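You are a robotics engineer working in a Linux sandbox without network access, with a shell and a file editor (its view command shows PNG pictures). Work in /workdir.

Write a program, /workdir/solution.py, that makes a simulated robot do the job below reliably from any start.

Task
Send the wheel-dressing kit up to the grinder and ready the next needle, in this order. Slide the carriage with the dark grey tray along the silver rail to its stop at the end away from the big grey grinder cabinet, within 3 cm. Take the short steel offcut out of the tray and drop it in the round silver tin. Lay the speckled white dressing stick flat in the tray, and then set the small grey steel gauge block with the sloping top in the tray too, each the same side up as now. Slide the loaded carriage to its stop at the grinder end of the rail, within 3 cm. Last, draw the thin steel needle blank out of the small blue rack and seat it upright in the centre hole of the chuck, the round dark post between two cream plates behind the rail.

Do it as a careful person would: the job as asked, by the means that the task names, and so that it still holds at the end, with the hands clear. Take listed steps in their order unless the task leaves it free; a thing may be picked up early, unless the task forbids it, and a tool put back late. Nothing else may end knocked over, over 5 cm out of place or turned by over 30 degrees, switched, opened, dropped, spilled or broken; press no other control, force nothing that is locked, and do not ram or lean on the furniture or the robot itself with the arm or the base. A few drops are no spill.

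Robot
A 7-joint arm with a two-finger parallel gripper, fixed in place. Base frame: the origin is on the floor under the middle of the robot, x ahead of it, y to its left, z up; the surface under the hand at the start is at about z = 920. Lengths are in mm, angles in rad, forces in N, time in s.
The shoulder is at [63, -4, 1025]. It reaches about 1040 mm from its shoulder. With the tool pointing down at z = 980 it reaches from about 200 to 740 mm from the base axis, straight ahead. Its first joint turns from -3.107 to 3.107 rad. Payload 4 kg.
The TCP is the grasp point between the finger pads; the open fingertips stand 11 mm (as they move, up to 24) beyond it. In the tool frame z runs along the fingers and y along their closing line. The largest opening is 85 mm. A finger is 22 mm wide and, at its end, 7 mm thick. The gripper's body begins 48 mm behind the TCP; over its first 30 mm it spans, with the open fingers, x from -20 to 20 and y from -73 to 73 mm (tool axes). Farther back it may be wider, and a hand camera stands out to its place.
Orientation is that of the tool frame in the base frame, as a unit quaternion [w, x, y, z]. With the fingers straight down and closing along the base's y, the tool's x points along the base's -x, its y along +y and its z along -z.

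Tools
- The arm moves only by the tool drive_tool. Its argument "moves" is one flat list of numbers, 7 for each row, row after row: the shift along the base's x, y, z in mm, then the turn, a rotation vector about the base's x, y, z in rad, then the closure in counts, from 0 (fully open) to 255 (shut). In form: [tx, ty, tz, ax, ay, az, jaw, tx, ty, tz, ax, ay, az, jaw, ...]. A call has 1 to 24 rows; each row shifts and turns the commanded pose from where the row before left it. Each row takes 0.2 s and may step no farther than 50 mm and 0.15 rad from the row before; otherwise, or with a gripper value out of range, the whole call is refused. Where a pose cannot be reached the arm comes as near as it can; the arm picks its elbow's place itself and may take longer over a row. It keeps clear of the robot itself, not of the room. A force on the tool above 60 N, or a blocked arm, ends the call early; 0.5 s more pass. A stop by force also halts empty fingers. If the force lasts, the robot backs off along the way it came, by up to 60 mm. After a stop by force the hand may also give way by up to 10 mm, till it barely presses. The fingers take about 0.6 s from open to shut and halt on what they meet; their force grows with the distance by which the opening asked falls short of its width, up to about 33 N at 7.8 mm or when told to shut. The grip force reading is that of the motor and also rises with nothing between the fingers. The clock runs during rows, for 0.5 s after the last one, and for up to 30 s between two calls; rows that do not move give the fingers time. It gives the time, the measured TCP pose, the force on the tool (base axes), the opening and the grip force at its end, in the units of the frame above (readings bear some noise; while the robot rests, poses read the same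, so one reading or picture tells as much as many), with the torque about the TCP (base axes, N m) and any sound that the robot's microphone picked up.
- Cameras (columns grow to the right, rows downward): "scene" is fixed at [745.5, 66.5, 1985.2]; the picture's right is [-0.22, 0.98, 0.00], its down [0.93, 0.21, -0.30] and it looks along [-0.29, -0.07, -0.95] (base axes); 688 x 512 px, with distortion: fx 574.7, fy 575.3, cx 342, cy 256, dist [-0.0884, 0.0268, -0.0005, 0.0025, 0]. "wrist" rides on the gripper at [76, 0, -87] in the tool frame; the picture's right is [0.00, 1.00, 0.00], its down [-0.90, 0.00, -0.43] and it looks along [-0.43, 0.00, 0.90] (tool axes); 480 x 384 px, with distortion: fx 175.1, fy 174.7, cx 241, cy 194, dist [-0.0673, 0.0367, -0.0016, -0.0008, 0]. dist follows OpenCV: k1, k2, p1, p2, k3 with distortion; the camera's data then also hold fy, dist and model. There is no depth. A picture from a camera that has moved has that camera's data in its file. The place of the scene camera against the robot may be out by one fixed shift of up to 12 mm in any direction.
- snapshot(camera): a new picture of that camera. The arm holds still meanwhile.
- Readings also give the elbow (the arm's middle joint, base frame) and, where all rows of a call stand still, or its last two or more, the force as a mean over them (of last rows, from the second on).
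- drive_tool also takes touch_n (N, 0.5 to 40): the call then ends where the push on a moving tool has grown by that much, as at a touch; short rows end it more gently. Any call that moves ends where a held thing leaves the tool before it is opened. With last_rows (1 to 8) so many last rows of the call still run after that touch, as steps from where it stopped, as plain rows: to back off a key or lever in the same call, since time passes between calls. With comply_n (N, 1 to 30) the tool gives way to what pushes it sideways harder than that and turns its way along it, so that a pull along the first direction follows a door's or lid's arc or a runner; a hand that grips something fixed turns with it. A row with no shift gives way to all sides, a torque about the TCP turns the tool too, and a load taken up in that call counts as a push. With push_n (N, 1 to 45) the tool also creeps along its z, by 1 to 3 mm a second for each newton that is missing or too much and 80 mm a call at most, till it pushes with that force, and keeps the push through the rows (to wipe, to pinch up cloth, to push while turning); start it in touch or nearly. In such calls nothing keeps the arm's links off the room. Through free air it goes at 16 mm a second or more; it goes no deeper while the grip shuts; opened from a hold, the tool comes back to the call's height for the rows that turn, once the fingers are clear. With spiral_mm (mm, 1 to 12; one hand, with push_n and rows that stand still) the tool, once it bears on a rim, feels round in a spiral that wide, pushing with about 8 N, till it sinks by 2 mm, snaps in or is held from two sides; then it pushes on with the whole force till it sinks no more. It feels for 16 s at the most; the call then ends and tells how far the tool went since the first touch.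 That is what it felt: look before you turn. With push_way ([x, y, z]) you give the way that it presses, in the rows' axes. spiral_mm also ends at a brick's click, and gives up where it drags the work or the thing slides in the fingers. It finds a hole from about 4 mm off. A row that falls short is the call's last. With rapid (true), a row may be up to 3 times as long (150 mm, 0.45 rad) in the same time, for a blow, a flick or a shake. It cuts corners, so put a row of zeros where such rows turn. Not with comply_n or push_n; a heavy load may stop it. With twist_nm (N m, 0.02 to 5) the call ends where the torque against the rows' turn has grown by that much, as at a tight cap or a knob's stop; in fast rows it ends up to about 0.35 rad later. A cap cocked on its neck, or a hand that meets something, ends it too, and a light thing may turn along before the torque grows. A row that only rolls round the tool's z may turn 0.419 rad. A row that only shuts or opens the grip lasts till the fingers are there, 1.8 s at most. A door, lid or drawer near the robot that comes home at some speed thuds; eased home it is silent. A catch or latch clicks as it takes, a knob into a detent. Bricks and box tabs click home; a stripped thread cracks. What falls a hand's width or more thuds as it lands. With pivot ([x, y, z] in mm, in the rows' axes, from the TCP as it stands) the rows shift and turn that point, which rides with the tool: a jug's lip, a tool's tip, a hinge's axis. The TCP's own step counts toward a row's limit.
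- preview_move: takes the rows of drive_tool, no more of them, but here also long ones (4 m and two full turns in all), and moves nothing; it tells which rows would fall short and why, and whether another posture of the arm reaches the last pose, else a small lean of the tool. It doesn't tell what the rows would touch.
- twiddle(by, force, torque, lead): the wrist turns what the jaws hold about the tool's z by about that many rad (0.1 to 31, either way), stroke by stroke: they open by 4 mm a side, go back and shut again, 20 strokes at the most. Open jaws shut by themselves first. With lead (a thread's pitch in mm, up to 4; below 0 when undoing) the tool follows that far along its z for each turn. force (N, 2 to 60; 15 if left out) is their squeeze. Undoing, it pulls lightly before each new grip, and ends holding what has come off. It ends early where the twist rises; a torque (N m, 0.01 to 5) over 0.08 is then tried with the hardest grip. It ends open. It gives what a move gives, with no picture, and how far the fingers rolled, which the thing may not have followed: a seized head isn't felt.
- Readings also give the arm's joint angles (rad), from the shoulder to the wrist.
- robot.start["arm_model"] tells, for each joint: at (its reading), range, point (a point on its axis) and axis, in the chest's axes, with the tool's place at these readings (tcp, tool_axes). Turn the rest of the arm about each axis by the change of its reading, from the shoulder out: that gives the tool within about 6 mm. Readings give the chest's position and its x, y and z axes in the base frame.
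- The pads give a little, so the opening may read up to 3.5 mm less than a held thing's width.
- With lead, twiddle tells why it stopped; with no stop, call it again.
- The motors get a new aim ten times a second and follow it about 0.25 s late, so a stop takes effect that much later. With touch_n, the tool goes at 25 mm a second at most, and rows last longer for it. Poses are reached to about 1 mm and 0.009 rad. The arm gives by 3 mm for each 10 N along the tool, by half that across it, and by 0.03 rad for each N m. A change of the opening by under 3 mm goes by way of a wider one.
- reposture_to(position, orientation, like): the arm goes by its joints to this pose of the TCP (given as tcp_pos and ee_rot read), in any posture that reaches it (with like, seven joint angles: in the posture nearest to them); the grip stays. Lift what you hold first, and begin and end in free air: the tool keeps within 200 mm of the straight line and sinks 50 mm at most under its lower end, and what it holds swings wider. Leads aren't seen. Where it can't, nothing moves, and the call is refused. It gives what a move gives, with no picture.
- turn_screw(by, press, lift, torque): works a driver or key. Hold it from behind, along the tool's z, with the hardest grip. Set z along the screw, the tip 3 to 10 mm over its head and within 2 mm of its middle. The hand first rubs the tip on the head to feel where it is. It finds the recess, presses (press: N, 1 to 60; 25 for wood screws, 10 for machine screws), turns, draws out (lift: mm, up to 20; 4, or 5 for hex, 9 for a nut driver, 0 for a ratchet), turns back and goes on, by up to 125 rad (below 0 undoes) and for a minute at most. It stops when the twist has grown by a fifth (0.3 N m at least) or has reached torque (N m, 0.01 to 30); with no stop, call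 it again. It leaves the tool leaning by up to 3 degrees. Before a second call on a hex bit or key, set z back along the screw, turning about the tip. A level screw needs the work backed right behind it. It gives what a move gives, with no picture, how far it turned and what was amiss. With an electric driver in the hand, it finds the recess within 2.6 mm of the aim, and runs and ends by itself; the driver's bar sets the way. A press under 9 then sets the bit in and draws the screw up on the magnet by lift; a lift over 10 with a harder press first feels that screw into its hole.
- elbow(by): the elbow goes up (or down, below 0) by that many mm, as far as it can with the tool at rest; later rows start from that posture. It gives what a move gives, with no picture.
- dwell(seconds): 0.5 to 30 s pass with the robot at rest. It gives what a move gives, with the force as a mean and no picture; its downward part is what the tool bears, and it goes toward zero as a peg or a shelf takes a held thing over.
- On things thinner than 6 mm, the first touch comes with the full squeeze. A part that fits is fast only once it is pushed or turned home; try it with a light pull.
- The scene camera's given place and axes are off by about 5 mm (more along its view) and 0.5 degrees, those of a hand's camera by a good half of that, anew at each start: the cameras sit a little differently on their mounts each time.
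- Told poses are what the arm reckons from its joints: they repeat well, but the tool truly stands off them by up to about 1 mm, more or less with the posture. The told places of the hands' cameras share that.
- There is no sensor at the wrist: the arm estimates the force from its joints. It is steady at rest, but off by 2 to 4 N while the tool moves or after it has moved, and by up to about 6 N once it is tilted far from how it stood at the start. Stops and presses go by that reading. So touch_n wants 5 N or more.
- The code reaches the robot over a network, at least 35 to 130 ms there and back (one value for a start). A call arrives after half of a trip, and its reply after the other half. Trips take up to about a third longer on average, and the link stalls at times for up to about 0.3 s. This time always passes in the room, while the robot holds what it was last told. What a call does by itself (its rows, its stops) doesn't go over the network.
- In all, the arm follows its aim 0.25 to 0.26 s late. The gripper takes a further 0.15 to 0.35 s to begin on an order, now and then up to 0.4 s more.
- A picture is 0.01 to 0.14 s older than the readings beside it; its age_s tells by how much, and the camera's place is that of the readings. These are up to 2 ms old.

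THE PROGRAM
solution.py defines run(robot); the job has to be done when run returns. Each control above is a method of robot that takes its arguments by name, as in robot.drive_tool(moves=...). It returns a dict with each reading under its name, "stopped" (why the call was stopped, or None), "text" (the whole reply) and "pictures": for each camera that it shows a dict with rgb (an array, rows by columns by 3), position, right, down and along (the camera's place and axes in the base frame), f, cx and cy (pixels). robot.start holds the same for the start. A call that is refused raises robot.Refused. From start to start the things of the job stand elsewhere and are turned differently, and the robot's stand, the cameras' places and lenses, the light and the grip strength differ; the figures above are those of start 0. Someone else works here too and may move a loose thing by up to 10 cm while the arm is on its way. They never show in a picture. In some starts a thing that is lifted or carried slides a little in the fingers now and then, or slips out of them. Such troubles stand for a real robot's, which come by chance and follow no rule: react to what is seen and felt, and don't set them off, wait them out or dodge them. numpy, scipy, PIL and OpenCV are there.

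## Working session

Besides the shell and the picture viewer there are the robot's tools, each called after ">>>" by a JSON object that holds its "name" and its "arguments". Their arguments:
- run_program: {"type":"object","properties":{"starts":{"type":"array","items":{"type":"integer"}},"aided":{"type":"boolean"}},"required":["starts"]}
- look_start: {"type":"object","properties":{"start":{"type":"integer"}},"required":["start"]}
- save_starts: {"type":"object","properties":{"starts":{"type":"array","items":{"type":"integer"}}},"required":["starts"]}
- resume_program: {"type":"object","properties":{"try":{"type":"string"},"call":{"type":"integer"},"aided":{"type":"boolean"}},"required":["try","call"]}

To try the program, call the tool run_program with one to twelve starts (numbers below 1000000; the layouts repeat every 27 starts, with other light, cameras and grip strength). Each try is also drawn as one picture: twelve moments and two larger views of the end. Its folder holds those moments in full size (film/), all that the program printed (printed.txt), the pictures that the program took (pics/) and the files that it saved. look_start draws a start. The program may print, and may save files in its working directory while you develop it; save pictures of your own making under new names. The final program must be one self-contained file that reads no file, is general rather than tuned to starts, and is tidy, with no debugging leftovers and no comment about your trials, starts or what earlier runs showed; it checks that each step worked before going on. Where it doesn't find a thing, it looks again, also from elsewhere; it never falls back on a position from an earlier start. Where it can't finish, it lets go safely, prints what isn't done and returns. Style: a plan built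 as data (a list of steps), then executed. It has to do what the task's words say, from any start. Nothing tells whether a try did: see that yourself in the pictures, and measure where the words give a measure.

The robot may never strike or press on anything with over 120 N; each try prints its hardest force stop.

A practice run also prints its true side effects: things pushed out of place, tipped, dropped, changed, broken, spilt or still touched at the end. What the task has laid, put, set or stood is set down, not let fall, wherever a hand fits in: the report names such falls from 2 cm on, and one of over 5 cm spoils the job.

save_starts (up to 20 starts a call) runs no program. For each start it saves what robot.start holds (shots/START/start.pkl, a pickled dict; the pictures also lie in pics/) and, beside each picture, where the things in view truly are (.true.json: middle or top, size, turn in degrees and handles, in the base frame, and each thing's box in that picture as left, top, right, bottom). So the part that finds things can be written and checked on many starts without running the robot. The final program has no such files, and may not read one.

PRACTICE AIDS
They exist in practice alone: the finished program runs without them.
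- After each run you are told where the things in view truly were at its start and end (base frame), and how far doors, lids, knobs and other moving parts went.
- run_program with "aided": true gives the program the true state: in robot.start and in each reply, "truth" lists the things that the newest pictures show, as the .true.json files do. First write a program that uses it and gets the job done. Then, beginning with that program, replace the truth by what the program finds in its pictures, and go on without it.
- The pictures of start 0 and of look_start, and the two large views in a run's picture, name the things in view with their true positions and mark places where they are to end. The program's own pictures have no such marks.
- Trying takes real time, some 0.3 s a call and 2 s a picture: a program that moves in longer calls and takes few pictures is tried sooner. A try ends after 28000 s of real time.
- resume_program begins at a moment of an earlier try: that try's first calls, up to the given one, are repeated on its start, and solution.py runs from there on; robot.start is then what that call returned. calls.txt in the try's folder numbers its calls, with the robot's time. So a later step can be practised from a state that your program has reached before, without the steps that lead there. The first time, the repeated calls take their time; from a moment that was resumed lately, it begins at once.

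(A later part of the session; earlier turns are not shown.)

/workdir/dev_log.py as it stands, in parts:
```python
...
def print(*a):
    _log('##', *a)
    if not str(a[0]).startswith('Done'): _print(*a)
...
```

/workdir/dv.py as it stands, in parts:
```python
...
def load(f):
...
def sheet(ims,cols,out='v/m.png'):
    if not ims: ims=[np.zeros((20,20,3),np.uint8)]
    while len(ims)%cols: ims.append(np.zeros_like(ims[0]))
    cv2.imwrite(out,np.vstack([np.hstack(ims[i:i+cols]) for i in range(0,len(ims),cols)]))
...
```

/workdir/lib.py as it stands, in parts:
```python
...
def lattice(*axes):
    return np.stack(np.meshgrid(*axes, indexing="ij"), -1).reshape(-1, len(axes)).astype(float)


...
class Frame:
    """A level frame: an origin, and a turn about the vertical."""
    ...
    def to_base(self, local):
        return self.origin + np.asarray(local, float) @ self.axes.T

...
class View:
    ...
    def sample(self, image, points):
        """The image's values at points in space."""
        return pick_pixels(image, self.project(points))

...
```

```bash
cd /workdir && cat src/60_steps.py
```

```text
# ---------------------------------------------------------------- the steps

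def views_along(arm, band):
    """Pictures from the hand, high beside the rail."""
    for y in (160, 240, 80, 0):
        pos = band.to_base([-55, y, BENCH + 250])
        arm.follow((pos, arm.leaned(pos, tool_rot(band.yaw + 2.0, 0.2))))
        yield arm.hand_view()


def find_machine(arm):
    """Calibrate the hand's camera and find the rail's frame roughly; also gives the fixed camera's picture."""
    arm.raise_elbow()
    for y in (np.clip(arm.pos[1], -110, 250), 260, -110):
        pos = np.array([380.0, y, BENCH + 270])
        arm.shift(pos - arm.pos, 40)
        arm.unwind(pos, tool_rot(np.pi / 2))
        arm.calibrate()
        overview = arm.scene_view()
        band = find_rail(overview)
        if band and arm.mount is not None:
            for view in chain([overview], views_along(arm, band)):
                rail = find_chuck(view, band)
                if rail:
                    return rail, overview
    raise Setback("the rail and the chuck cannot be made out")


def survey(job):
    """Measure the machine from near, and find the loose things."""
    rail, overview = find_machine(job.arm)
    job.rail = job.scene_rail = rail
    views = [job.station_view(y) for y in STATIONS]
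    rail = refine_rail(views, rail)
    if rail is None:
        raise Setback("the rail cannot be made out from near")
    bores = (find_bore(view, rail.to_base([CHUCK_X, 0, CHUCK_TOP]), 35) for view in job.chuck_views())
    job.bore = next((bore for bore in bores if bore is not None), None)
    if job.bore is None:
        raise Setback("the chuck cannot be made out from near")
    job.rail = Frame(rail.to_base([0, rail.to_local(job.bore)[1], 0]), rail.yaw)
    overview = job.corrected(overview)
    trays = [tray for tray in (find_tray(view, job.rail) for view in views[:2] + [overview]) if tray is not None]
    if not trays:
        raise Setback("the tray cannot be made out")
    job.tray = np.median(trays)
    sightings = sorted((thing for view in views for thing in job.spot(view).values()), key=lambda thing: thing.score)
    job.things = {**job.spot(overview), **{thing.shape: thing for thing in sightings}}


def surveyed(job):
    return job.rail is not None and job.tray is not None


def slide_carriage(job, way, short=0):
    """Push the tray's end with the shut fingers until the carriage is felt to stop, or is `short` of its stop."""
    arm, rail = job.arm, job.rail
    job.locate_tray(way)
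    ahead = rail.axes[:, 1] * way
    behind = TRAY_OUTER[1] + FINGER_HALF
    start = rail.to_base([TRAY_X - 33, job.tray - way * (behind + 14), TRAY_RIM - 13 + finger_reach(0)])
    arm.shut()
    job.travel(start + UP * 25, tool_rot(rail.yaw + way * np.pi / 2))
    if arm.lower(start[2]):
        raise Setback("the fingers met something behind the tray")

    def room():
        return way * (STOPS[way] - rail.to_local(arm.pos)[1]) - behind

    arm.shift(ahead * max(room() - short - 12, 1), 45, touch=22)
    for _ in range(0 if short else 6):
        before = arm.pos
        if arm.shift(ahead * 45, 2, touch=18) and (arm.pos - before) @ ahead < 3:
            break
        if room() > 60:
            arm.shift(ahead * (room() - 12), 45, touch=22)
    job.move_tray(STOPS[way] - way * room())
    arm.shift(-ahead * 12)
    arm.shift(UP * HOVER)


def carriage_at_stop(job, way):
    job.locate_tray(way)
    return abs(job.tray - STOPS[way]) < AT_STOP


def kit_at_stop(job, way):
    if not carriage_at_stop(job, way):
        return False
    unseen = [STICK, BLOCK]
    for x, y in ((-30, 30), (10, 0), (-70, 0), (-20, -30)):
        view = job.look_down(job.tray_frame().to_base([x, y, 0]), rot=tool_rot(job.rail.yaw + 0.9, 0.1))
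        unseen = [shape for shape in unseen if not job.find(view, job.tray_zone(), shape, 0.15, 1)]
        if not unseen:
            return True
    return False


def take(job, shape):
    """Pick a thing up. After a miss, gain room: see just where the needle stands, then move the carriage aside."""
    job.tries += 1
    if job.tries == 2:
        locate_needle(job)
    in_tray = shape in job.things and job.things[shape].origin[2] > TRAY_FLOOR - 1
    if job.tries > 2 and shape is OFFCUT and shape in job.taken and not in_tray and job.tray > ASIDE + 50:
        slide_carriage(job, TO_GRINDER, short=ASIDE - STOPS[TO_GRINDER])
    job.pick(shape)


def scrap_offcut(job):
    arm = job.arm
    tin = job.locate(TIN)
    if not arm.held:
        if OFFCUT in job.taken and offcut_in_tin(job):
            return
        job.things.setdefault(OFFCUT, Thing(OFFCUT, job.tray_frame().origin, 0))
        take(job, OFFCUT)
    fall = 14 if arm.width < 10 else TIN.height + 2
    for _ in range(4):
        pos = tin.origin + UP * (finger_reach(arm.width) + fall)
        hand, others = hand_points(arm.width + 2 * RELEASE), job.obstacles(without=TIN)
        rot = tool_rot(job.rail.yaw + max(np.linspace(-1.8, 1.8, 13), key=lambda roll: clearance(
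            pos + hand @ tool_rot(job.rail.yaw + roll).T, others, 20) - abs(roll)))
        pos += rot[:, 0] * (arm.held.pos @ arm.held.rot[:, 0]) / 2
        job.carry(pos + UP * (TIN.height + 35 - fall), rot)
        if job.still_there(arm.hand_view(), tin, 2):
            break
        tin = job.locate(TIN)
    else:
        raise Setback("the tin does not stay put")
    if arm.lower(pos[2], touch=6) and arm.pos[2] > pos[2] + max(TIN.height - 8 - fall, 4):
        raise Setback("the hand met the tin")
    arm.open_to(arm.width + RELEASE)
    arm.shift(UP * 65, 20)


def offcut_in_tin(job):
    """Whether the offcut shows in the tin or, where glare hides it, was felt in the fingers until let go there."""
    tin = job.locate(TIN)
    floor = tin.origin + UP * 4.5
    for height, aside in product((165, 90), ([0, 0, 0], [-40, 0, 0], [20, 35, 0], [20, -35, 0])):
        view = job.look_down(floor + aside, BENCH + height)
        for reach, radius, least in ((14, 19, 0.16), (34, 33, 0.53)):
            rod = find_rod(view, job.rail, zone_around(job.rail, floor, reach), OFFCUT, [], least)
            if rod and np.linalg.norm(rod.origin - floor) < radius:
                return True
    x, y, z = tin.to_local(job.arm.parted[0])
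    return np.hypot(x, y) < 20 and z < TIN.height + 30


def load_tray(job, shape, wish):
    if not job.arm.held:
        if abs(job.tray - STOPS[AWAY]) > AT_STOP:
            slide_carriage(job, AWAY)
            if not carriage_at_stop(job, AWAY):
                raise Setback("the carriage is not back at its stop")
        take(job, shape)
    job.set_down(job.plan_place(wish))


def lies_in_tray(job, shape, _wish=None):
    thing = job.locate(shape)
    return thing.origin[2] > TRAY_FLOOR - 1 and job.margin_in_tray(thing) > 2


def locate_needle(job):
    """The needle in the rack: the mouth of its hole, its own place there and its way up; or None."""
    for side in (55, 85):
        rack = job.locate(RACK)
        rot = tool_rot(job.arm.bearing(rack.origin) + 1.5)
        views = [job.look_down(rack.origin + [x, side, 0], TRAVEL_Z - 10, rot) for x in (-75, 0, 75)]
        *needle, score = find_upright(views, rack.to_base(lattice(RACK_HOLES, [0], [RACK.height])))
        if score > 0.33:
            job.mouth = needle[0]
            return needle
    return None


def close_on_needle(job, grip, tip, downward):
    """Shut the fingers; note in the tool's frame the grip, the end in view and the way to the needle's lower end."""
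    arm = job.arm
    job.grip, job.tip = ([grip, tip] - arm.pos) @ arm.rot
    out, _, down = job.tip - job.grip
    rot = tool_rot(0, np.arctan2(out, down) - np.pi / 2)
    job.close_on(Hold(NEEDLE, NEEDLE.width, [NEEDLE.length / 2, 0, 0] - rot @ job.tip, rot))
    job.downward = downward @ arm.rot


def draw_needle(job, mouth, place, axis):
    """Take the needle with a leaning hand, so that the camera sees its lower end, and draw it out."""
    arm = job.arm
    rots = [tool_rot(arm.bearing(mouth) + roll, NEEDLE_PITCH) for roll in np.arange(2.7, 0, -0.3)]
    rot = max(rots, key=lambda r: arm.reaches(place + UP * 33, r))
    across = rot[:, 1]
    axis = unit(axis - across * (axis @ across))
    place = place - across * ((place - mouth) @ across)
    grip = place + axis * 33
    pos = grip - 5 * rot[:, 2]
    arm.open_to(30)
    job.travel(pos + UP * 80, rot)
    if not job.still_there(arm.hand_view(), job.things[RACK]):
        raise Setback("the rack has moved")
    if arm.lower(pos[2] + 8):
        raise Setback("the fingers met something at the rack")
    arm.follow((pos, rot), step=8)
    close_on_needle(job, grip, place - axis * RACK_DEPTH, -axis)
    arm.shift(axis * (RACK_DEPTH + 10), 8)


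def locate_fallen_needle(job):
    """Look along the bench for thin lines, and at each from several sides, until one proves to be the needle."""
    chain_links, *hidden = job.machine()
    for view in job.sweep(NEEDLE):
        for _ in range(3):
            parts = [find_rod(view, job.rail, zone, NEEDLE_PART, [c for c in hidden if c.top > zone.floor + 1], 0.55)
                     for zone in (BENCH_ZONE, RAIL_ZONE)]
            part = max(filter(None, parts), key=lambda thing: thing.score, default=None)
            if part is None:
                break
            rot = tool_rot(job.arm.bearing(part.origin) + wrap(part.yaw - job.arm.bearing(part.origin), np.pi))
            sides = [job.look_down(part.to_base([0, y, 0]), BENCH + 160, rot) for y in (-55, 0, 55)]
            rod = fit_needle([view] + sides, part)
            if rod.score > 0.45:
                return rod
            hidden.append(part.column())
    raise Setback("the needle is nowhere to be seen")


def needle_grasps(rod, ends, pitches, butts, cants, bites):
    """Ways to take a lying needle with the fingers' corners, as (cost, position, attitude, grip, tip)."""
    for end, pitch, butt, cant, bite in product(ends, pitches, butts, cants, bites):
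        way = end * rod.way
        across = turn(way * cant) @ unit(np.cross(UP, way))
        axes = np.stack([way, across, np.cross(way, across)], 1)
        rot = axes @ tool_rot(0, pitch - np.pi / 2)
        grip = rod.middle - way * (NEEDLE.length / 2 - butt)
        pos = grip - bite * axes[:, 2] - rot @ [-FINGER_HALF, 0, finger_reach(0)]
        cost = 2 * np.arccos(-rot[2, 2]) + 4 * abs(pitch - pitches[0]) + abs(butt - butts[0]) / 20
        yield cost + 4 * abs(cant) + 10 / bite, pos, rot, grip, rod.middle + way * NEEDLE.length / 2


def best_needle_grasp(job, options, sink):
    """The best of these grasps, or None if the hand would sink deeper than that into something in all."""
    others, best, lowest = job.obstacles(), None, np.inf
    for cost, pos, rot, grip, tip in sorted(options, key=lambda option: option[0]):
        if cost >= lowest:
            break
        hand = pos + hand_points(NEEDLE_OPENING) @ rot.T
        if hand[:, 2].min() < BENCH - 1 or not all(job.arm.reaches(pos + UP * z, rot) for z in (0, 2 * HOVER)):
            continue
        cost += (12 - clearance(hand + UP * 8, others, 12)) ** 2 / 12
        if cost < lowest and min(clearance(hand + UP * z, others, 2) for z in (sink, HOVER / 2, HOVER)) > 1:
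            best, lowest = (pos, rot, grip, tip), cost
    return best


def working_grasp(job, rod):
    """A grasp near the top of a needle that lies flat, with its lower end in the camera's view; or None."""
    return best_needle_grasp(job, needle_grasps(rod, [1], (0.7, 0.85), (35, 25, 15), [0], [NEEDLE.width / 2]), -6)


def any_grasp(job, rod):
    butts, cants = (60, 45, 75, 30, 90, 14, 106), spread(-0.5, 0.5, 0.25)
    return best_needle_grasp(job, needle_grasps(rod, (-1, 1), (1.15, 1.0, 0.8), butts, cants, (1.5, 4, 7)), 5)


def flat_needle(middle, way):
    return Rod(at_level(middle, BENCH + NEEDLE.width / 2), unit(at_level(way, 0)), 1.0)


def lift_needle(job, rod, pos, rot, grip, tip):
    arm = job.arm
    arm.open_to(NEEDLE_OPENING)
    job.travel(pos + UP * HOVER, rot)
    arm.lower(pos[2] + 8) or arm.lower(pos[2] - 6, 1.0, 6)
    if arm.pos[2] > pos[2] + 6:
        raise Setback("the fingers met something beside the needle")
    close_on_needle(job, grip, tip, rod.way)
    arm.shift(UP * HOVER, 8)


def free_place(job):
    """A place for the held needle on the open bench, where it can be taken with a working grasp."""
    arm, hold, others = job.arm, job.arm.held, job.obstacles()

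    def cost(place):
        pos, rot = place.to_base(hold.pos), place.axes @ hold.rot
        turning = np.linalg.norm(arm.attitude(pos, rot) - arm.attitude(arm.pos, arm.rot))
        fit = arm.reaches(pos, rot) and working_grasp(job, flat_needle(place.origin, rot @ job.downward))
        return not fit, np.linalg.norm(pos - arm.pos) / 20 + turning - clearance(place.points(30), others, 70)

    return min((Thing(NEEDLE, job.rail.to_base([-160, y, BENCH]), job.rail.yaw + side * np.pi / 2)
                for y in range(-300, 251, 25) for side in (-1, 1)), key=cost)


def lower_end_first(job, rod):
    """The fallen needle, pointing to its lower end: it falls as it hung, and topples the way that it was carried."""
    pos, rot = job.arm.parted
    carried = pos - job.taken[NEEDLE][0]
    likely = rot @ job.downward - carried / max(2 * np.linalg.norm(carried), 100)
    return rod._replace(way=rod.way if rod.way @ at_level(likely, 0) > 0 else -rod.way)


def pick_fallen_needle(job):
    """Take the needle with a working grasp; where it lies awkwardly, lay it on the open bench first."""
    for _ in range(3):
        rod = lower_end_first(job, locate_fallen_needle(job))
        if rod.middle[2] < BENCH + 7:
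            rod = flat_needle(rod.middle, rod.way)
            grasp = working_grasp(job, rod)
            if grasp:
                return lift_needle(job, rod, *grasp)
        grasp = any_grasp(job, rod)
        if grasp is None:
            raise Setback("the hand does not fit around the needle")
        lift_needle(job, rod, *grasp)
        job.set_down(free_place(job))
        del job.things[NEEDLE]
    raise Setback("the needle does not come to lie flat and free")


def take_needle(job):
    """Get the needle into the hand: from the rack, or from where it has fallen."""
    standing = locate_needle(job)
    if standing:
        draw_needle(job, *standing)
    elif NEEDLE in job.taken:
        pick_fallen_needle(job)
    else:
        raise Setback("no needle is to be seen in the rack")


def hang_needle(job, yaws, target):
    """A pose in which the held needle hangs plumb; `target` tells where its end goes for a tool's attitude."""
    arm, (out, _, down) = job.arm, job.tip - job.grip
    for yaw in yaws:
        rot = tool_rot(yaw, np.arctan2(out, down))
        pos = target(rot) - rot @ job.tip
        if arm.reaches(pos, rot) and arm.reaches(pos - UP * 60, rot):
            return pos, rot
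    raise Setback("the arm cannot hold the needle plumb there")


def sight_tip(job, length_known):
    """Measure where the held needle ends, with the bright rail behind it."""
    arm, known, backdrop = job.arm, job.tip, job.rail.to_base([0, -20, RAIL_TOP])
    for slid in (0, 15, 35, -12):
        job.tip = known + unit(known - job.grip) * slid
        pos, rot = hang_needle(job, job.rail.yaw + np.arange(1.95, 2.9, 0.15),
                               lambda r: extend_to(backdrop, backdrop + r @ (job.tip - arm.eye), RAIL_TOP + 42))
        job.travel(pos, rot, pos[2])
        view, tip = arm.hand_view(), arm.pos + arm.rot @ job.tip
        seen = find_tip(view, job.rail, tip)
        if seen is not None:
            sight = seen - view.pos
            if length_known or np.linalg.norm(seen - tip) < 3:
                seen = view.at_height(seen, tip[2])
            else:
                seen = view.pos + sight * np.linalg.norm((tip - view.pos)[:2]) / np.linalg.norm(sight[:2])
            job.tip = arm.rot.T @ (seen - arm.pos)
            return
    job.tip = known
    raise Setback("the end of the needle cannot be made out")


def aim_needle(job, nudge):
    """Bring the needle's end just over the chuck's hole, or by `nudge` beside it."""
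    arm = job.arm
    for aside in ([0, 0, 20], [0, 14, 20], [8, -8, 35]):
        pos, rot = hang_needle(job, arm.bearing(job.bore) + np.arange(2.7, 1.1, -0.25), lambda _: job.bore + aside)
        arm.follow((at_level(arm.pos, pos[2]), arm.leaned(at_level(arm.pos, pos[2]), arm.rot)), (pos, rot), step=20)
        bore = find_bore(arm.hand_view(), job.bore, 10)
        if bore is not None:
            break
    else:
        raise Setback("the chuck's hole cannot be made out")
    job.bore = bore
    for _ in range(3):
        miss = bore + job.rail.axes @ [*nudge, 8] - (arm.pos + arm.rot @ job.tip)
        if np.linalg.norm(miss * [1, 1, 0.2]) < 0.4:
            break
        arm.shift(miss, 4)


def insert_needle(job):
    """Lower the needle into the hole; where it meets the chuck's face, that tells its length better."""
    arm = job.arm
    for number, nudge in enumerate(NUDGES):
        if number % 3 == 0:
            sight_tip(job, length_known=number > 0)
        aim_needle(job, nudge)
        arm.lower(arm.pos[2] - 20, 1.0, 6) or arm.lower(arm.pos[2] - 36, 2.0, 7)
        tip = arm.pos + arm.rot @ job.tip
        if tip[2] < CHUCK_TOP - 18:
            return
        job.tip = arm.rot.T @ (extend_to(arm.pos + arm.rot @ arm.eye, tip, CHUCK_TOP) - arm.pos)
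        arm.shift(UP * 20, 6)
    raise Setback("the needle does not go into the chuck")


def seat_needle(job):
    arm = job.arm
    if not arm.held:
        if NEEDLE in job.taken and needle_seated(job):
            return
        take_needle(job)
    try:
        insert_needle(job)
        arm.part()
    finally:
        if not arm.held:
            arm.open_to(25)
            arm.shift(UP * 75 - heading(arm.bearing(arm.pos)) * 35, 15)


def needle_seated(job):
    return find_upright(list(job.chuck_views()), [job.bore])[3] > 0.33


def withdraw(job):
    job.travel(job.rail.to_base(REST), job.arm.rot)


def hands_clear(job):
    return job.arm.held is None and job.arm.pos[2] > TRAVEL_Z


# ---------------------------------------------------------------- the plan

Step = namedtuple("Step", "text act check args", defaults=[()])

PLAN = [
    Step("look over the bench", survey, surveyed),
    Step("slide the carriage to its stop away from the grinder", slide_carriage, carriage_at_stop, (AWAY,)),
    Step("drop the offcut in the tin", scrap_offcut, offcut_in_tin),
    Step("lay the dressing stick in the tray", load_tray, lies_in_tray, (STICK, (-21, 24))),
    Step("set the gauge block in the tray", load_tray, lies_in_tray, (BLOCK, (18, -66))),
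    Step("slide the carriage to its stop at the grinder", slide_carriage, kit_at_stop, (TO_GRINDER,)),
    Step("seat the needle in the chuck", seat_needle, needle_seated),
    Step("take the hand away", withdraw, hands_clear),
]
ATTEMPTS = 10


def attempt(job, step):
    for number in range(ATTEMPTS):
        try:
            if number:
                job.back_off()
            step.act(job, *step.args)
            if step.check(job, *step.args):
                return True
            print(f"{step.text}: the check failed")
        except (Setback, job.arm.robot.Refused) as trouble:
            print(f"{step.text}: {trouble}")
    return False


def give_up(job):
    try:
        job.back_off()
        if job.arm.held:
            job.put_back()
        if job.rail:
            withdraw(job)
    except (Setback, job.arm.robot.Refused) as trouble:
        print(f"While letting go: {trouble}")


def run(robot):
    job = Job(robot)
    for number, step in enumerate(PLAN):
        if not attempt(job, step):
            give_up(job)
            print("Not done: " + "; ".join(left.text for left in PLAN[number:]))
            return
        print(f"Done: {step.text}")
```

```bash
cd /workdir && cat dev_log.py dv.py lg.sh ctx.sh sh.py ed.py build.py; ls runs/031_start79 | head -20; ls runs/031_start79 | wc -l; ls *.py
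```

```text
import pickle as _pk, time as _tm, traceback as _tb
np.set_printoptions(precision=2, suppress=True, linewidth=200)
_T = {}; _L = []; _J = []
_NAMES = {RACK:'blue needle rack',TIN:'scrap tin',STICK:'white dressing stick',BLOCK:'angle gauge block',OFFCUT:'steel offcut',CARDS:'banded card pack',NEEDLE:'needle blank'}
_print = print
def _log(*a): _L.append(' '.join(str(x) for x in a))
def print(*a):
    _log('##', *a)
    if not str(a[0]).startswith('Done'): _print(*a)
class _Spy:
    def __init__(s, r):
        s.r = r; s.start = r.start; s.Refused = r.Refused; s.n = 0; s.note(r.start)
    def note(s, out):
        for t in out.get('truth') or []: _T[t['name']] = t
    def __getattr__(s, name):
        def call(**kw):
            out = getattr(s.r, name)(**kw); s.n += 1; s.note(out)
            if name == 'snapshot':
                j = _J[0]; pic = dict(out['pictures'][kw['camera']]); pic['rgb'] = cv2.imencode('.png', pic['rgb'])[1]
                _pk.dump(dict(pic=pic, cam=kw['camera'], mount=j.arm.mount, pos=j.arm.pos, rot=j.arm.rot, width=j.arm.width, T=dict(_T), rail=j.rail and (j.rail.origin, j.rail.yaw), tray=j.tray, held=j.arm.held and (j.arm.held.shape.name, *j.arm.held[1:4])), open('v%03d.pkl' % s.n, 'wb'))
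                _log(s.n, 'snap', kw['camera'], *[(t['name'][-6:], t['centre'], t['yaw'], t['tilt']) for t in out.get('truth') or [] if j.arm.held and t['name'] == _NAMES[j.arm.held.shape]])
            elif 'tcp_pos' in out:
                m = np.reshape(kw.get('moves', [0] * 7), (-1, 7))
                _log(s.n, name[:5], len(m), m[:, :3].sum(0).round(1), int(m[-1, 6]), {k: v for k, v in kw.items() if k not in ('moves', 'like', 'position', 'orientation')} or '', 't', out['clock'], 'p', out['tcp_pos'], 'F', out['ft_force'], 'w', out['width'], 'q3', out['joint angles'][2], 'e', np.int32(out['elbow']), (out['stopped'] or '')[:60], *[l for l in out['text'].splitlines() if 'sound' in l or 'heard' in l])
                if out['elbow'][1] < -200 and out['elbow'][2] < 1360 and out['elbow'][0] < 200: print('ELBOW', s.n, out['elbow'])
            return out
        return call
_init = Job.__init__
def _init2(s, r): _init(s, r); _J.append(s)
Job.__init__ = _init2
_find_thing = find_thing
def find_thing(view, rail, zone, shape, *a, **k):
    t = _find_thing(view, rail, zone, shape, *a, **k)
    if t or zone.xs[1] - zone.xs[0] < 30:
        tr = _T.get(_NAMES.get(shape))
        _log('    saw', shape.name, *([t.origin.round(1), round(np.degrees(t.yaw) % 180), round(float(t.score), 2), 'err', (t.origin - tr['centre'])[:2].round(1) if tr else ''] if t else ['NOTHING']))
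    return t
_find_rod = find_rod
def find_rod(view, rail, zone, shape, *a, **k):
    t = _find_rod(view, rail, zone, shape, *a, **k)
    tr = _T.get(_NAMES.get(shape))
    if t or zone.xs[1] - zone.xs[0] < 70: _log('    saw', shape.name, *([t.origin.round(1), round(np.degrees(t.yaw) % 180), round(float(t.score), 2), 'err', (t.origin - tr['centre'])[:2].round(1) if tr else ''] if t else ['NOTHING']))
    return t
_cy = Job.carry
def _cy2(s, *a):
    _cy(s, *a)
    if _T and s.arm.held.shape is not OFFCUT: s.arm.hand_view()
Job.carry = _cy2
_pg = Job.plan_grasp
def _pg2(s, t):
    g = _pg(s, t); _log('    grasp', g.pos, 'z', g.rot[:, 2], 'y', g.rot[:, 1], g.opening, g.hold.pos, 'gap', round(clearance(g.pos + hand_points(g.opening) @ g.rot.T, s.obstacles(t.origin[2], t.shape)), 1)); return g
Job.plan_grasp = _pg2
def _wrap(name):
    f = globals()[name]
    def g(*a, **k):
        r = f(*a, **k); _log('   ', name, r if name != 'find_upright' else r[3], *(['tip', _J[0].tip] if r is None else []), _T.get('needle blank') if name == 'fit_needle' else ''); return r
    globals()[name] = g
for _n in 'find_tip find_bore find_upright sight_tip aim_needle find_tray fit_needle close_on_needle'.split(): _wrap(_n)
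_run = run
def run(robot):
    t = _tm.process_time(); w = _tm.time()
    try: _run(_Spy(robot))
    except Exception: print(_tb.format_exc())
    finally:
        j = _J[0]; _log('cpu', _tm.process_time() - t, 'wall', _tm.time() - w, 'rail', j.rail and (j.rail.to_base([CHUCK_X, 0, 0]), j.rail.yaw), j.tray, j.arm.mount)
        open('log.txt', 'w').write('\n'.join(_L) + '\n')
_follow = Arm.follow
def _follow2(s, *w, **k):
    j = _J[0]
    if j.rail:
        tall = [c for c in j.machine() if c.top > 1000]
        r = min(clearance(p + hand_points(s.width) @ q.T, tall, 12) for p, q in s.path([(s.pos, s.rot), *w], 25))
        if r < 12: print('TIGHT', round(r, 1), s.pos, w[-1][0])
    return _follow(s, *w, **k)
Arm.follow = _follow2
import pickle,cv2,numpy as np
from lib import *
np.set_printoptions(precision=2,suppress=True,linewidth=200)
def load(f):
    d=pickle.load(open(f,'rb')); pic=dict(d['pic']); pic['rgb']=cv2.imdecode(pic['rgb'],1)
    v=View(pic,d['mount'] if d['cam']=='wrist' else None)
    if d['cam']=='wrist':
        for box in hand_boxes(d['width'])[0]:
            v.hide(d['pos']+lattice(*[spread(*s,15) for s in box])@d['rot'].T)
    d['view']=v
    if d['rail'] is not None: d['rail']=Frame(*d['rail'])
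    return d
NAMES = {RACK:'blue needle rack',TIN:'scrap tin',STICK:'white dressing stick',BLOCK:'angle gauge block',CARDS:'banded card pack'}
def job_of(d):
    j=Job.__new__(Job); j.rail=d['rail']; j.tray=d['tray']; j.things={}
    for sh,n in NAMES.items():
        t=d['T'].get(n)
        if t: j.things[sh]=Thing(sh,at_level(t['centre'],BENCH if t['centre'][2]<980 else TRAY_FLOOR),np.radians(t['yaw']+(90 if sh is BLOCK else 0)))
    return j
def crop(v,t,txt,r=50,k=1.5):
    im=cv2.cvtColor((255*(v.rgb/255)**0.7).astype(np.uint8),cv2.COLOR_RGB2BGR)
    for e in (-1,1): cv2.circle(im,tuple(int(a) for a in v.project(t.to_base([e*t.shape.length/2,0,t.shape.face]))),4,(0,0,255),1)
    im=cv2.resize(cv2.getRectSubPix(im,(2*r,2*r),tuple(float(a) for a in v.project(t.origin))),None,fx=k,fy=k)
    cv2.putText(im,txt,(2,11),0,0.4,(0,255,255),1); return im
def sheet(ims,cols,out='v/m.png'):
    if not ims: ims=[np.zeros((20,20,3),np.uint8)]
    while len(ims)%cols: ims.append(np.zeros_like(ims[0]))
    cv2.imwrite(out,np.vstack([np.hstack(ims[i:i+cols]) for i in range(0,len(ims),cols)]))
class _R: pass
def arm_of(d,start=0):
    r=_R(); r.start=pickle.load(open('shots/%d/start.pkl'%start,'rb')); a=Arm(r)
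    a.reading=dict(r.start,tcp_pos=d['pos'],ee_rot=np.roll(Rotation.from_matrix(d['rot']).as_quat(),1),width=d['width']); return a
#!/bin/bash
# lg.sh run from to : log lines between two call numbers
awk -v a=$2 -v b=$3 '{ if ($1 ~ /^[0-9]+$/) n=$1; if (n>=a && n<=b) print }' runs/$1/log.txt | sed -E "s/ +/ /g; s/q3 -?[0-9.]+//; s/: the force on the tool.*by as much ?a?//; s/'touch_n': //; s/array//g; s/np.float64//g" | cut -c1-200
#!/bin/bash
# ctx.sh run pattern before after max
grep -m ${5:-9} -B$3 -A$4 "$2" runs/$1/log.txt | sed -E "s/ +/ /g; s/q3 -?[0-9.]+ e \[[^]]*\]//; s/: the force on the tool.*//; s/'touch_n': //; s/array//g; s/np.float(64|32)//g; s/'name': 'needle blank', //; s/'size': \[[^]]*\], //; s/ t [0-9.]+ p//" | cut -c1-190
import sys
from dv import *
run=sys.argv[1]; ims=[]
for n in sys.argv[3:]:
    r=run
    if ':' in n: r,n=n.split(':')
    d=load('runs/%s/v%03d.pkl'%(r,int(n))); im=cv2.cvtColor(d['view'].rgb.astype(np.uint8),cv2.COLOR_RGB2BGR)
    im=cv2.resize(im,(480,384)); cv2.putText(im,n,(2,14),0,0.5,(0,255,255),1); ims.append(im)
sheet(ims,int(sys.argv[2]))
def sub(f,a,b):
    f='/workdir/src/'+f; s=open(f).read(); assert s.count(a)==1,(f,a,s.count(a)); open(f,'w').write(s.replace(a,b))
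def between(f,a,b,new):
    f='/workdir/src/'+f; s=open(f).read(); i=s.index(a); j=s.index(b,i); open(f,'w').write(s[:i]+new+s[j:])
import glob,sys
s=''.join(open(f).read() for f in sorted(glob.glob('src/*.py'))).rstrip()+'\n'
open('lib.py','w').write(s)
for extra in sys.argv[1:]: s+='\n\n'+open(extra).read()
open('solution.py','w').write(s)
calls.txt
film
film.png
log.txt
pics
printed.txt
solution.py
v003.pkl
v004.pkl
v006.pkl
v008.pkl
v011.pkl
v013.pkl
v016.pkl
v026.pkl
v028.pkl
v031.pkl
v034.pkl
v045.pkl
v047.pkl
186
base_x.py
build.py
dev_cramp.py
dev_drag.py
dev_drop.py
dev_drop2.py
dev_glare.py
dev_l3.py
dev_l5.py
dev_log.py
dev_needle.py
dev_truth.py
dv.py
e1.py
ed.py
geo.py
holes.py
holes2.py
kin.py
lib.py
mont.py
ps.py
res.py
sh.py
slips.py
solution.py
t1.py
t10.py
t11.py
t12.py
t13.py
t14.py
t15.py
t16.py
t17.py
t18.py
t19.py
t2.py
t20.py
t21.py
t22.py
t23.py
t24.py
t25.py
t3.py
t4.py
t5.py
t6.py
t7.py
t8.py
t9.py
tab.py
tri.py
zoom.py
```

```bash
cd /workdir && grep -n -v "^ *drive\|^ *shift" runs/031_start118/printed.txt | grep -n -i "slip\|Done\|nowhere" | head -20; ./ctx.sh 031_start118 slipped 25 8 1
```

```text
1:1:set the gauge block in the tray: the gauge block slipped out of the fingers
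2:2:set the gauge block in the tray: the gauge block is nowhere to be seen
3:3:set the gauge block in the tray: the gauge block is nowhere to be seen
4:4:set the gauge block in the tray: the gauge block is nowhere to be seen
5:5:set the gauge block in the tray: the gauge block is nowhere to be seen
6:6:set the gauge block in the tray: the gauge block is nowhere to be seen
7:7:set the gauge block in the tray: the gauge block is nowhere to be seen
8:8:set the gauge block in the tray: the gauge block is nowhere to be seen
9:9:set the gauge block in the tray: the gauge block is nowhere to be seen
10:10:set the gauge block in the tray: the gauge block is nowhere to be seen
11:11:Not done: set the gauge block in the tray; slide the carriage to its stop at the grinder; seat the needle in the chuck; take the hand away
63 drive 4 [ 0. 0. -16.3] 255 {8.0} [511.3, 274.2, 1020.7] F [-0.2, -1.4, 0.1] w 24.8  
64 drive 12 [ 0. 0. -16.6] 255 {7} [512.0, 274.5, 1010.7] F [-1.5, -1.6, -1.6] w 24.8  stopped in row 11
65 drive 6 [ 0. 0. -6.] 255 {7} [511.5, 274.0, 1010.7] F [-1.0, -1.1, -0.4] w 24.8  stopped in row 4
66 drive 3 [0. 0. 0.] 160 [511.6, 274.1, 1010.8] F [-0.3, -1.7, 1.4] w 32.4  
67 drive 3 [ 0. 0. 45.] 160 [511.3, 274.8, 1055.6] F [-1.0, -1.3, -0.1] w 32.4  
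68 drive 4 [ -0.1 -71.7 49.4] 160 [510.8, 202.6, 1104.8] F [-1.8, -0.1, 0.5] w 32.4  
69 snap wrist
 saw rack [350.5 159.9 920. ] 1 0.81 err 
 saw gauge block [431.7 249. 920. ] 125 0.85 err 
 saw dressing stick [511.2 274.5 984. ] 90 0.81 err 
## Done: lay the dressing stick in the tray
70 drive 3 [-66.7 -23.7 0.2] 160 [444.3, 179.4, 1105.0] F [-0.4, -1.7, 0.9] w 32.4  
71 snap wrist
 saw rack [350.9 159.8 920. ] 179 0.82 err 
 saw gauge block [431.3 249.2 920. ] 128 0.85 err 
 grasp [419.62 264.01 947.94] z [ 0.35 -0.44 -0.83] y [-0.79 -0.62 0. ] 48.0 [18.8 -0. 27.94] gap 13.3
72 drive 3 [0. 0. 0.] 112 [444.5, 179.5, 1105.0] F [-0.2, -1.4, -0.2] w 48.4  
73 drive 11 [-12.4 42.3 -56. ] 112 [433.1, 220.7, 1049.1] F [-1.8, -0.4, 2.2] w 48.4  
74 drive 12 [-13.5 43.3 -56.2] 112 [419.4, 263.6, 992.8] F [-2.4, -0.7, 0.7] w 48.4  
75 snap wrist
 saw gauge block [433. 247.5 920. ] 128 0.81 err 
76 drive 9 [ 0. 0. -44.9] 112 {8.0} [419.6, 263.9, 948.0] F [-2.5, -0.9, 1.1] w 48.4  
77 drive 4 [0. 0. 0.] 255 [419.5, 263.9, 948.0] F [-2.7, -0.8, 0.6] w 30.0  
78 drive 2 [ 0. 0. 20.] 255 [419.2, 263.9, 967.7] F [-2.5, -0.7, -2.3] w 30.0  
79 drive 8 [ 13.3 -26.8 88.8] 255 [429.2, 243.8, 1043.1] F [-2.1, -0.2, 0.4] w 0.0  stopped in row 8: the held thing left the tool; the commande
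## set the gauge block in the tray: the gauge block slipped out of the fingers
80 drive 3 [0. 0. 0.] 223 [428.9, 243.5, 1043.2] F [-2.4, -0.8, 0.6] w 10.8  
81 drive 2 [ 0. 0. 45.] 223 [428.8, 243.2, 1087.9] F [-1.8, 0.0, -0.5] w 10.8  
82 snap scene
 saw rack [346.4 162.8 920. ] 180 0.81 err 
 saw tin [261.1 33.5 920. ] 180 0.84 err 
 saw card pack [348.3 654.2 920. ] 90 0.74 err 
 saw gauge block [404.8 365.6 920. ] 109 0.65 err 
83 drive 4 [-56.4 81. 17.1] 223 [372.6, 324.7, 1105.5] F [-0.7, 0.0, -1.2] w 10.8  
```

```bash
cd /workdir && ./lg.sh 031_start118 82 100; python3 sh.py 031_start118 3 71 75 82 84 86 88; cat runs/031_start118/printed.txt | tail -5; python3 -c "
import json
d=json.load(open([f for f in __import__('glob').glob('shots/118/pics/*scene*.true.json')][0])); print(d if not isinstance(d,list) else [t for t in d if 'gauge' in t['name']])"
```

```text
82 snap scene
 saw rack [346.4 162.8 920. ] 180 0.81 err 
 saw tin [261.1 33.5 920. ] 180 0.84 err 
 saw card pack [348.3 654.2 920. ] 90 0.74 err 
 saw gauge block [404.8 365.6 920. ] 109 0.65 err 
83 drive 4 [-56.4 81. 17.1] 223 t 176.1 p [372.6, 324.7, 1105.5] F [-0.7, 0.0, -1.2] w 10.8  e [ 124 81 1432] 
84 drive 3 [-37.9 53.4 -0.5] 223 t 177.3 p [334.9, 378.1, 1104.6] F [-1.4, -1.4, 0.7] w 10.8  e [ 151 114 1419] 
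85 snap wrist
 saw rack [352. 159.3 920. ] 180 0.85 err 
 saw card pack [353.6 643.7 920. ] 90 0.75 err 
86 drive 3 [-44.8 26.9 0.4] 223 t 180.7 p [289.7, 404.9, 1104.8] F [-0.1, -1.5, 1.8] w 10.8  e [ 139 121 1419] 
87 snap wrist
 saw rack [352. 159.3 920. ] 179 0.85 err 
 saw card pack [353.2 643.3 920. ] 89 0.76 err 
88 drive 4 [ 86.9 -41.5 0.2] 223 t 184.0 p [377.7, 363.7, 1105.2] F [-2.6, 0.4, 0.8] w 10.8  e [ 169 124 1411] 
89 snap wrist
 saw rack [351.6 158.5 920. ] 180 0.82 err 
 saw card pack [353.4 642.9 920. ] 90 0.76 err 
 saw gauge block [535.8 475.9 962. ] 180 0.72 err 
90 drive 6 [102. 151.9 -0.2] 223 t 188.3 p [479.1, 515.3, 1105.1] F [-1.3, -2.4, 1.7] w 10.8  e [ 254 245 1306] 
91 snap wrist
92 drive 17 [ -72.9 -288. -0.1] 223 t 194.3 p [405.4, 227.5, 1105.2] F [0.2, -0.6, 0.6] w 10.8  e [ 168 33 1430] 
93 snap wrist
 saw rack [350.5 160. 920. ] 1 0.82 err 
 saw gauge block [409.3 359.8 920. ] 118 0.56 err 
94 drive 3 [19.5 62.8 -0.2] 223 t 196.6 p [424.9, 290.2, 1105.3] F [-0.8, -1.5, 0.3] w 10.8  e [ 204 51 1416] 
95 snap wrist
 saw gauge block [534.6 478.6 962. ] 180 0.72 err 
96 drive 6 [ 98.8 153.3 -0.3] 223 t 200.0 p [523.8, 444.2, 1103.5] F [-1.8, -0.4, 0.6] w 10.8  e [ 316 196 1295] 
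97 snap wrist
98 drive 4 [ 82.2 -59.1 1.5] 223 t 203.2 p [606.2, 384.1, 1105.1] F [-0.9, -0.6, -0.1] w 10.8  e [ 343 156 1294] 
99 snap wrist
100 drive 3 [-31. 38.8 -0.1] 223 t 205.7 p [575.1, 422.8, 1106.1] F [-0.4, -1.3, 1.8] w 10.8  e [ 330 174 1296] 
set the gauge block in the tray: the gauge block is nowhere to be seen
set the gauge block in the tray: the gauge block is nowhere to be seen
set the gauge block in the tray: the gauge block is nowhere to be seen
set the gauge block in the tray: the gauge block is nowhere to be seen
Not done: set the gauge block in the tray; slide the carriage to its stop at the grinder; seat the needle in the chuck; take the hand away
{'time_s': 0.0, 'things': [{'name': 'shuttle carriage', 'centre': [533.0, -100.0, 978.0], 'moves': 'slides', 'axis': [0.0, 1.0, 0.0], 'now': 250.0, 'shut_open': [0.0, 600.0], 'box': [195, 221, 314, 329]}, {'name': 'steel offcut', 'centre': [530.0, -120.0, 986.0], 'size': [5.0, 5.0, 40.0], 'yaw': 0.0, 'tilt': 90, 'foot_top_z': [984.0, 989.0], 'box': [239, 261, 255, 274]}, {'name': 'scrap tin', 'centre': [265.0, 30.0, 945.0], 'size': [80.0, 80.0, 50.0], 'yaw': -64.0, 'tilt': 0, 'foot_top_z': [920.0, 970.0], 'box': [362, 198, 398, 239]}, {'name': 'white dressing stick', 'centre': [362.0, 284.0, 932.0], 'size': [150.0, 25.0, 25.0], 'yaw': 90.0, 'tilt': 0, 'foot_top_z': [920.0, 945.0], 'box': [415, 299, 479, 351]}, {'name': 'shuttle tray', 'top': [531.0, -100.0, 984.0], 'size': [228.0, 104.0], 'yaw': -90.0}, {'name': 'angle gauge block', 'centre': [431.0, 249.0, 932.0], 'size': [30.0, 60.0, 24.0], 'yaw': -142.0, 'tilt': 0, 'foot_top_z': [920.0, 944.0], 'box': [400, 333, 428, 348]}, {'name': 'needle blank', 'centre': [316.0, 157.0, 986.0], 'size': [3.0, 3.0, 120.0], 'yaw': -90.0, 'tilt': 3, 'foot_top_z': [926.0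, 1046.0]}, {'name': 'index chuck bore', 'top': [635.0, 167.0, 1000.0], 'size': [5.0, 5.0], 'yaw': -90.0}, {'name': 'needle pallet', 'centre': [660.0, -21.0, 1176.0], 'size': [180.0, 120.0, 20.0], 'yaw': -91.0, 'tilt': 0, 'foot_top_z': [1166.0, 1186.0], 'box': [209, 279, 287, 397]}, {'name': 'needle pallet', 'centre': [661.0, -22.0, 1196.0], 'size': [180.0, 120.0, 20.0], 'yaw': -90.0, 'tilt': 0, 'foot_top_z': [1186.0, 1207.0], 'box': [160, 277, 285, 397]}, {'name': 'blue needle rack', 'centre': [350.0, 159.0, 942.0], 'size': [100.0, 40.0, 45.0], 'yaw': 0.0, 'tilt': 0, 'foot_top_z': [920.0, 965.0], 'box': [381, 259, 425, 310]}, {'name': 'needle pallet', 'centre': [661.0, -23.0, 1155.0], 'size': [180.0, 120.0, 20.0], 'yaw': -90.0, 'tilt': 0, 'foot_top_z': [1145.0, 1166.0], 'box': [244, 337, 287, 397]}, {'name': 'needle pallet', 'centre': [660.0, -22.0, 1135.0], 'size': [180.0, 120.0, 20.0], 'yaw': -90.0, 'tilt': 0, 'foot_top_z': [1125.0, 1145.0], 'box': [245, 330, 289, 397]}, {'name': 'needle pallet', 'centre': [661.0, -21.0, 1114.0], 'size': [180.0, 120.0, 20.0], 'yaw': -91.0, 'tilt': 0, 'foot_top_z': [1104.0, 1125.0], 'box': [247, 344, 290, 398]}, {'name': 'needle pallet', 'centre': [660.0, -23.0, 1094.0], 'size': [180.0, 120.0, 20.0], 'yaw': -90.0, 'tilt': 0, 'foot_top_z': [1084.0, 1104.0], 'box': [249, 336, 290, 396]}, {'name': 'needle pallet', 'centre': [661.0, -22.0, 1073.0], 'size': [180.0, 120.0, 20.0], 'yaw': -90.0, 'tilt': 0, 'foot_top_z': [1063.0, 1084.0], 'box': [250, 345, 292, 397]}]}Traceback (most recent call last):
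  File "/workdir/sh.py", line 7, in <module>
    d=load('runs/%s/v%03d.pkl'%(r,int(n))); im=cv2.cvtColor(d['view'].rgb.astype(np.uint8),cv2.COLOR_RGB2BGR)
  File "/workdir/dv.py", line 5, in load
    d=pickle.load(open(f,'rb')); pic=dict(d['pic']); pic['rgb']=cv2.imdecode(pic['rgb'],1)
                  ~~~~^^^^^^^^
FileNotFoundError: [Errno 2] No such file or directory: 'runs/031_start118/v084.pkl'
```

View /workdir/v/m.png

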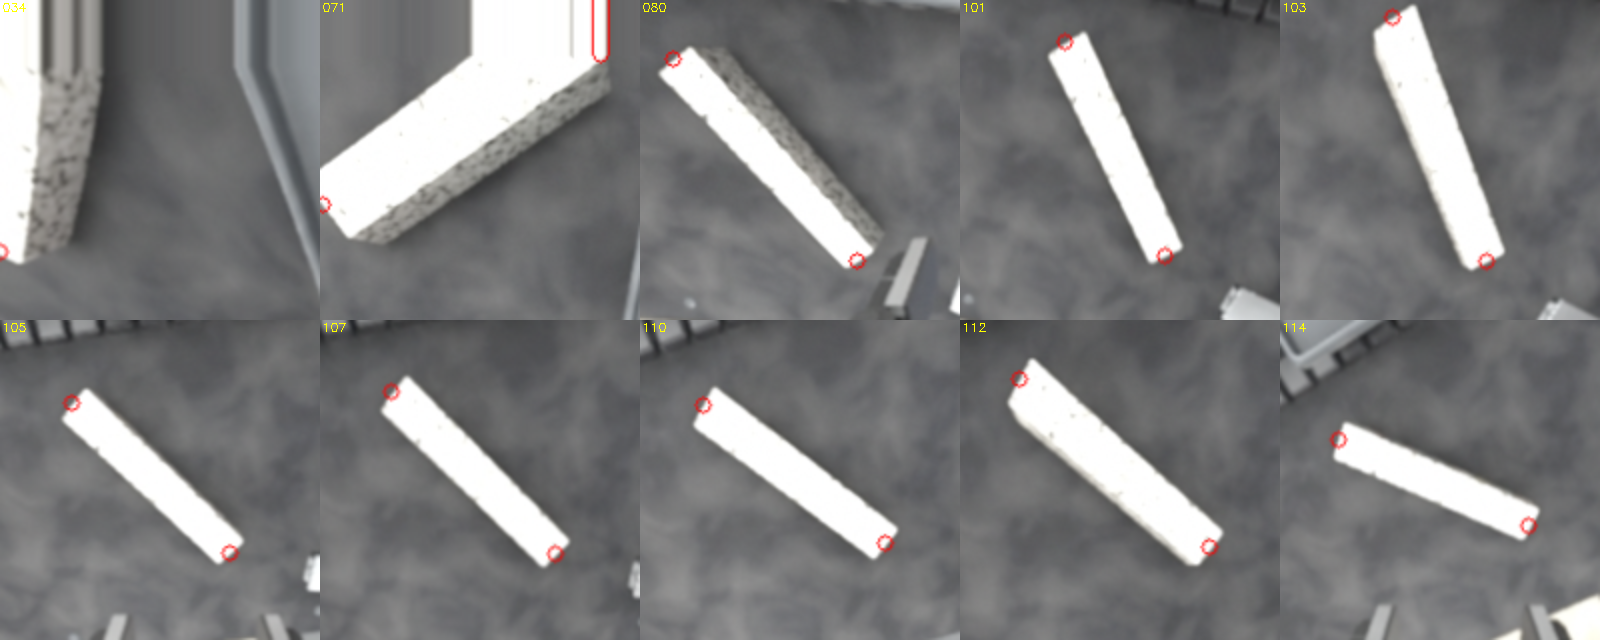

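```bash
cd /workdir && python3 sh.py 031_start118 3 71 75 82 85 87 93
```

```text
(no output)
```

View /workdir/v/m.png

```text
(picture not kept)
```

```bash
cd /workdir && cat > t26.py <<'E'
from dv import *
ims=[]
for n in (85,87,89):
    d=load('runs/031_start118/v%03d.pkl'%n); v=d['view']
    f=Frame([407,355,0],np.radians(122))
    g=f.to_base(lattice(np.arange(-45,45,.2),np.arange(-30,30,.2),[950])).reshape(450,300,3)
    im=np.uint8(v.sample(v.grey,g)); 
    m=np.uint8(im>110); c=max(cv2.findContours(m,0,1)[0],key=cv2.contourArea); p=cv2.approxPolyDP(c,8,True)[:,0]*.2
    print(p, np.linalg.norm(p-np.roll(p,1,0),axis=1)); ims.append(im)
sheet(ims,3)
E
python3 t26.py; cat slips.py; grep -l "stick slipped\|block slipped" runs/*/printed.txt; cat dev_drop2.py dev_l5.py dev_drop.py
```

```text
[[20.8 13.8]
 [18.8 17.2]
 [14.2 72.6]
 [27.  74.6]
 [29.8 70.8]
 [43.  17.4]] [22.49  3.94 55.59 12.96  4.72 55.01]
[[42.6 16. ]
 [20.  14.8]
 [15.4 73.4]
 [25.8 74.6]
 [29.4 71.8]] [57.34 22.63 58.78 10.47  4.56]
[[21.2 13.4]
 [13.6 71.6]
 [28.2 73.8]
 [42.2 15.8]] [21.14 58.69 14.76 59.67]
import glob,re,sys
# list every carry: the calls from closing to opening or slipping
for f in sorted(glob.glob('runs/0[01]*_start*/log.txt')):
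    if not any(f.startswith('runs/'+a) for a in sys.argv[1:]): continue
    out=[];cur=None;last=None
    for l in open(f):
        m=re.match(r'(\d+) (\w+) (\d+) \[(.*?)\] (\d+) .*?t ([\d.]+) p \[(.*?)\] F \[.*?\] w ([\d.]+)(.*)',l)
        if not m: continue
        import numpy as np
        n,rows,jaw,t,p,w=int(m[1]),int(m[3]),int(m[5]),float(m[6]),np.array(eval(m[7])),float(m[8])
        if m[2]=='elbow': jaw=255 if cur else 0
        if cur is None and jaw==255 and w>1: cur=dict(w=w,t=t,p=p,d=0,n=n)
        elif cur:
            d0=cur['d']; cur['d']+=np.linalg.norm(p-last[1])
            if jaw!=255: out.append('%.0f(%.0fs %.0fmm)'%(cur['w'],t-cur['t'],cur['d'])); cur=None
            elif w<cur['w']*0.5: out.append('%.0f SLIP[%d: %.1f-%.1fs %.0f-%.0fmm]'%(cur['w'],n,last[0]-cur['t'],t-cur['t'],d0,cur['d'])); cur=None
        last=(t,p)
    if any('SLIP' in o for o in out): print(f.split('/')[1],' '.join(out))
    else: print(f.split('/')[1],len(out))
runs/012_start4/printed.txt
runs/013_start6/printed.txt
runs/015_start15/printed.txt
runs/016_start22/printed.txt
runs/020_start43/printed.txt
runs/020_start44/printed.txt
runs/020_start46/printed.txt
runs/020_start47/printed.txt
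runs/020_start48/printed.txt
runs/021_start43/printed.txt
runs/021_start44/printed.txt
runs/021_start45/printed.txt
runs/021_start48/printed.txt
runs/021_start49/printed.txt
runs/021_start50/printed.txt
runs/021_start51/printed.txt
runs/021_start52/printed.txt
runs/023_start57/printed.txt
runs/023_start59/printed.txt
runs/031_start118/printed.txt
runs/031_start97/printed.txt
PLAN = PLAN[:LAST] + PLAN[7:]
ATTEMPTS = 4
_drive = Arm.drive; _once = []
def _drive2(s, steps, **k):
    if s.held and s.held.shape not in _once and np.linalg.norm(np.sum(steps, 0)[:2]) > 60:
        _once.append(s.held.shape); rng = np.random.default_rng(len(_once) + int(s.robot.start['pictures']['wrist']['f'] * 100))
        n = rng.integers(1, len(steps) - 5); steps = steps[:n + 5]
        if n > 19: _drive(s, steps[:n - 15]); steps = steps[n - 15:]; n = 15
        jaw = round(float(np.interp(s.width + 6, [0, 1, 18, 42, 64.8, WIDE_OPEN], [255, 248, 200, 130, 60, 0])))
        s.reading = s.robot.drive_tool(moves=[float(v) for i, st in enumerate(steps[:24]) for v in (*st, 255 if i < n else jaw)])
        print('DROP', s.held.shape.name, s.pos); s.shut()
    return _drive(s, steps, **k)
Arm.drive = _drive2
_att = attempt
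def attempt(job, step):
    if not _att(job, step): print('FAILED', step.text); job.back_off()
    return True
LAST = 5
PLAN = [PLAN[0], PLAN[6], PLAN[7]]
ATTEMPTS = 4
_drive = Arm.drive; _once = []
def _drive2(s, steps, **k):
    if s.held and not _once and np.linalg.norm(np.sum(steps, 0)[:2]) > 60:
        _once.append(1); rng = np.random.default_rng(int(abs(s.robot.start['tcp_pos'][1]) * 10) + int(s.robot.start['pictures']['wrist']['f'] * 100))
        n = rng.integers(len(steps) - 2); steps = steps[:n + 5]
        s.reading = s.robot.drive_tool(moves=[float(v) for i, st in enumerate(steps[:24]) for v in (*st, 255 if i < n else 225)])
        _print('DROP at', s.pos); s.shut()
    return _drive(s, steps, **k)
Arm.drive = _drive2
```

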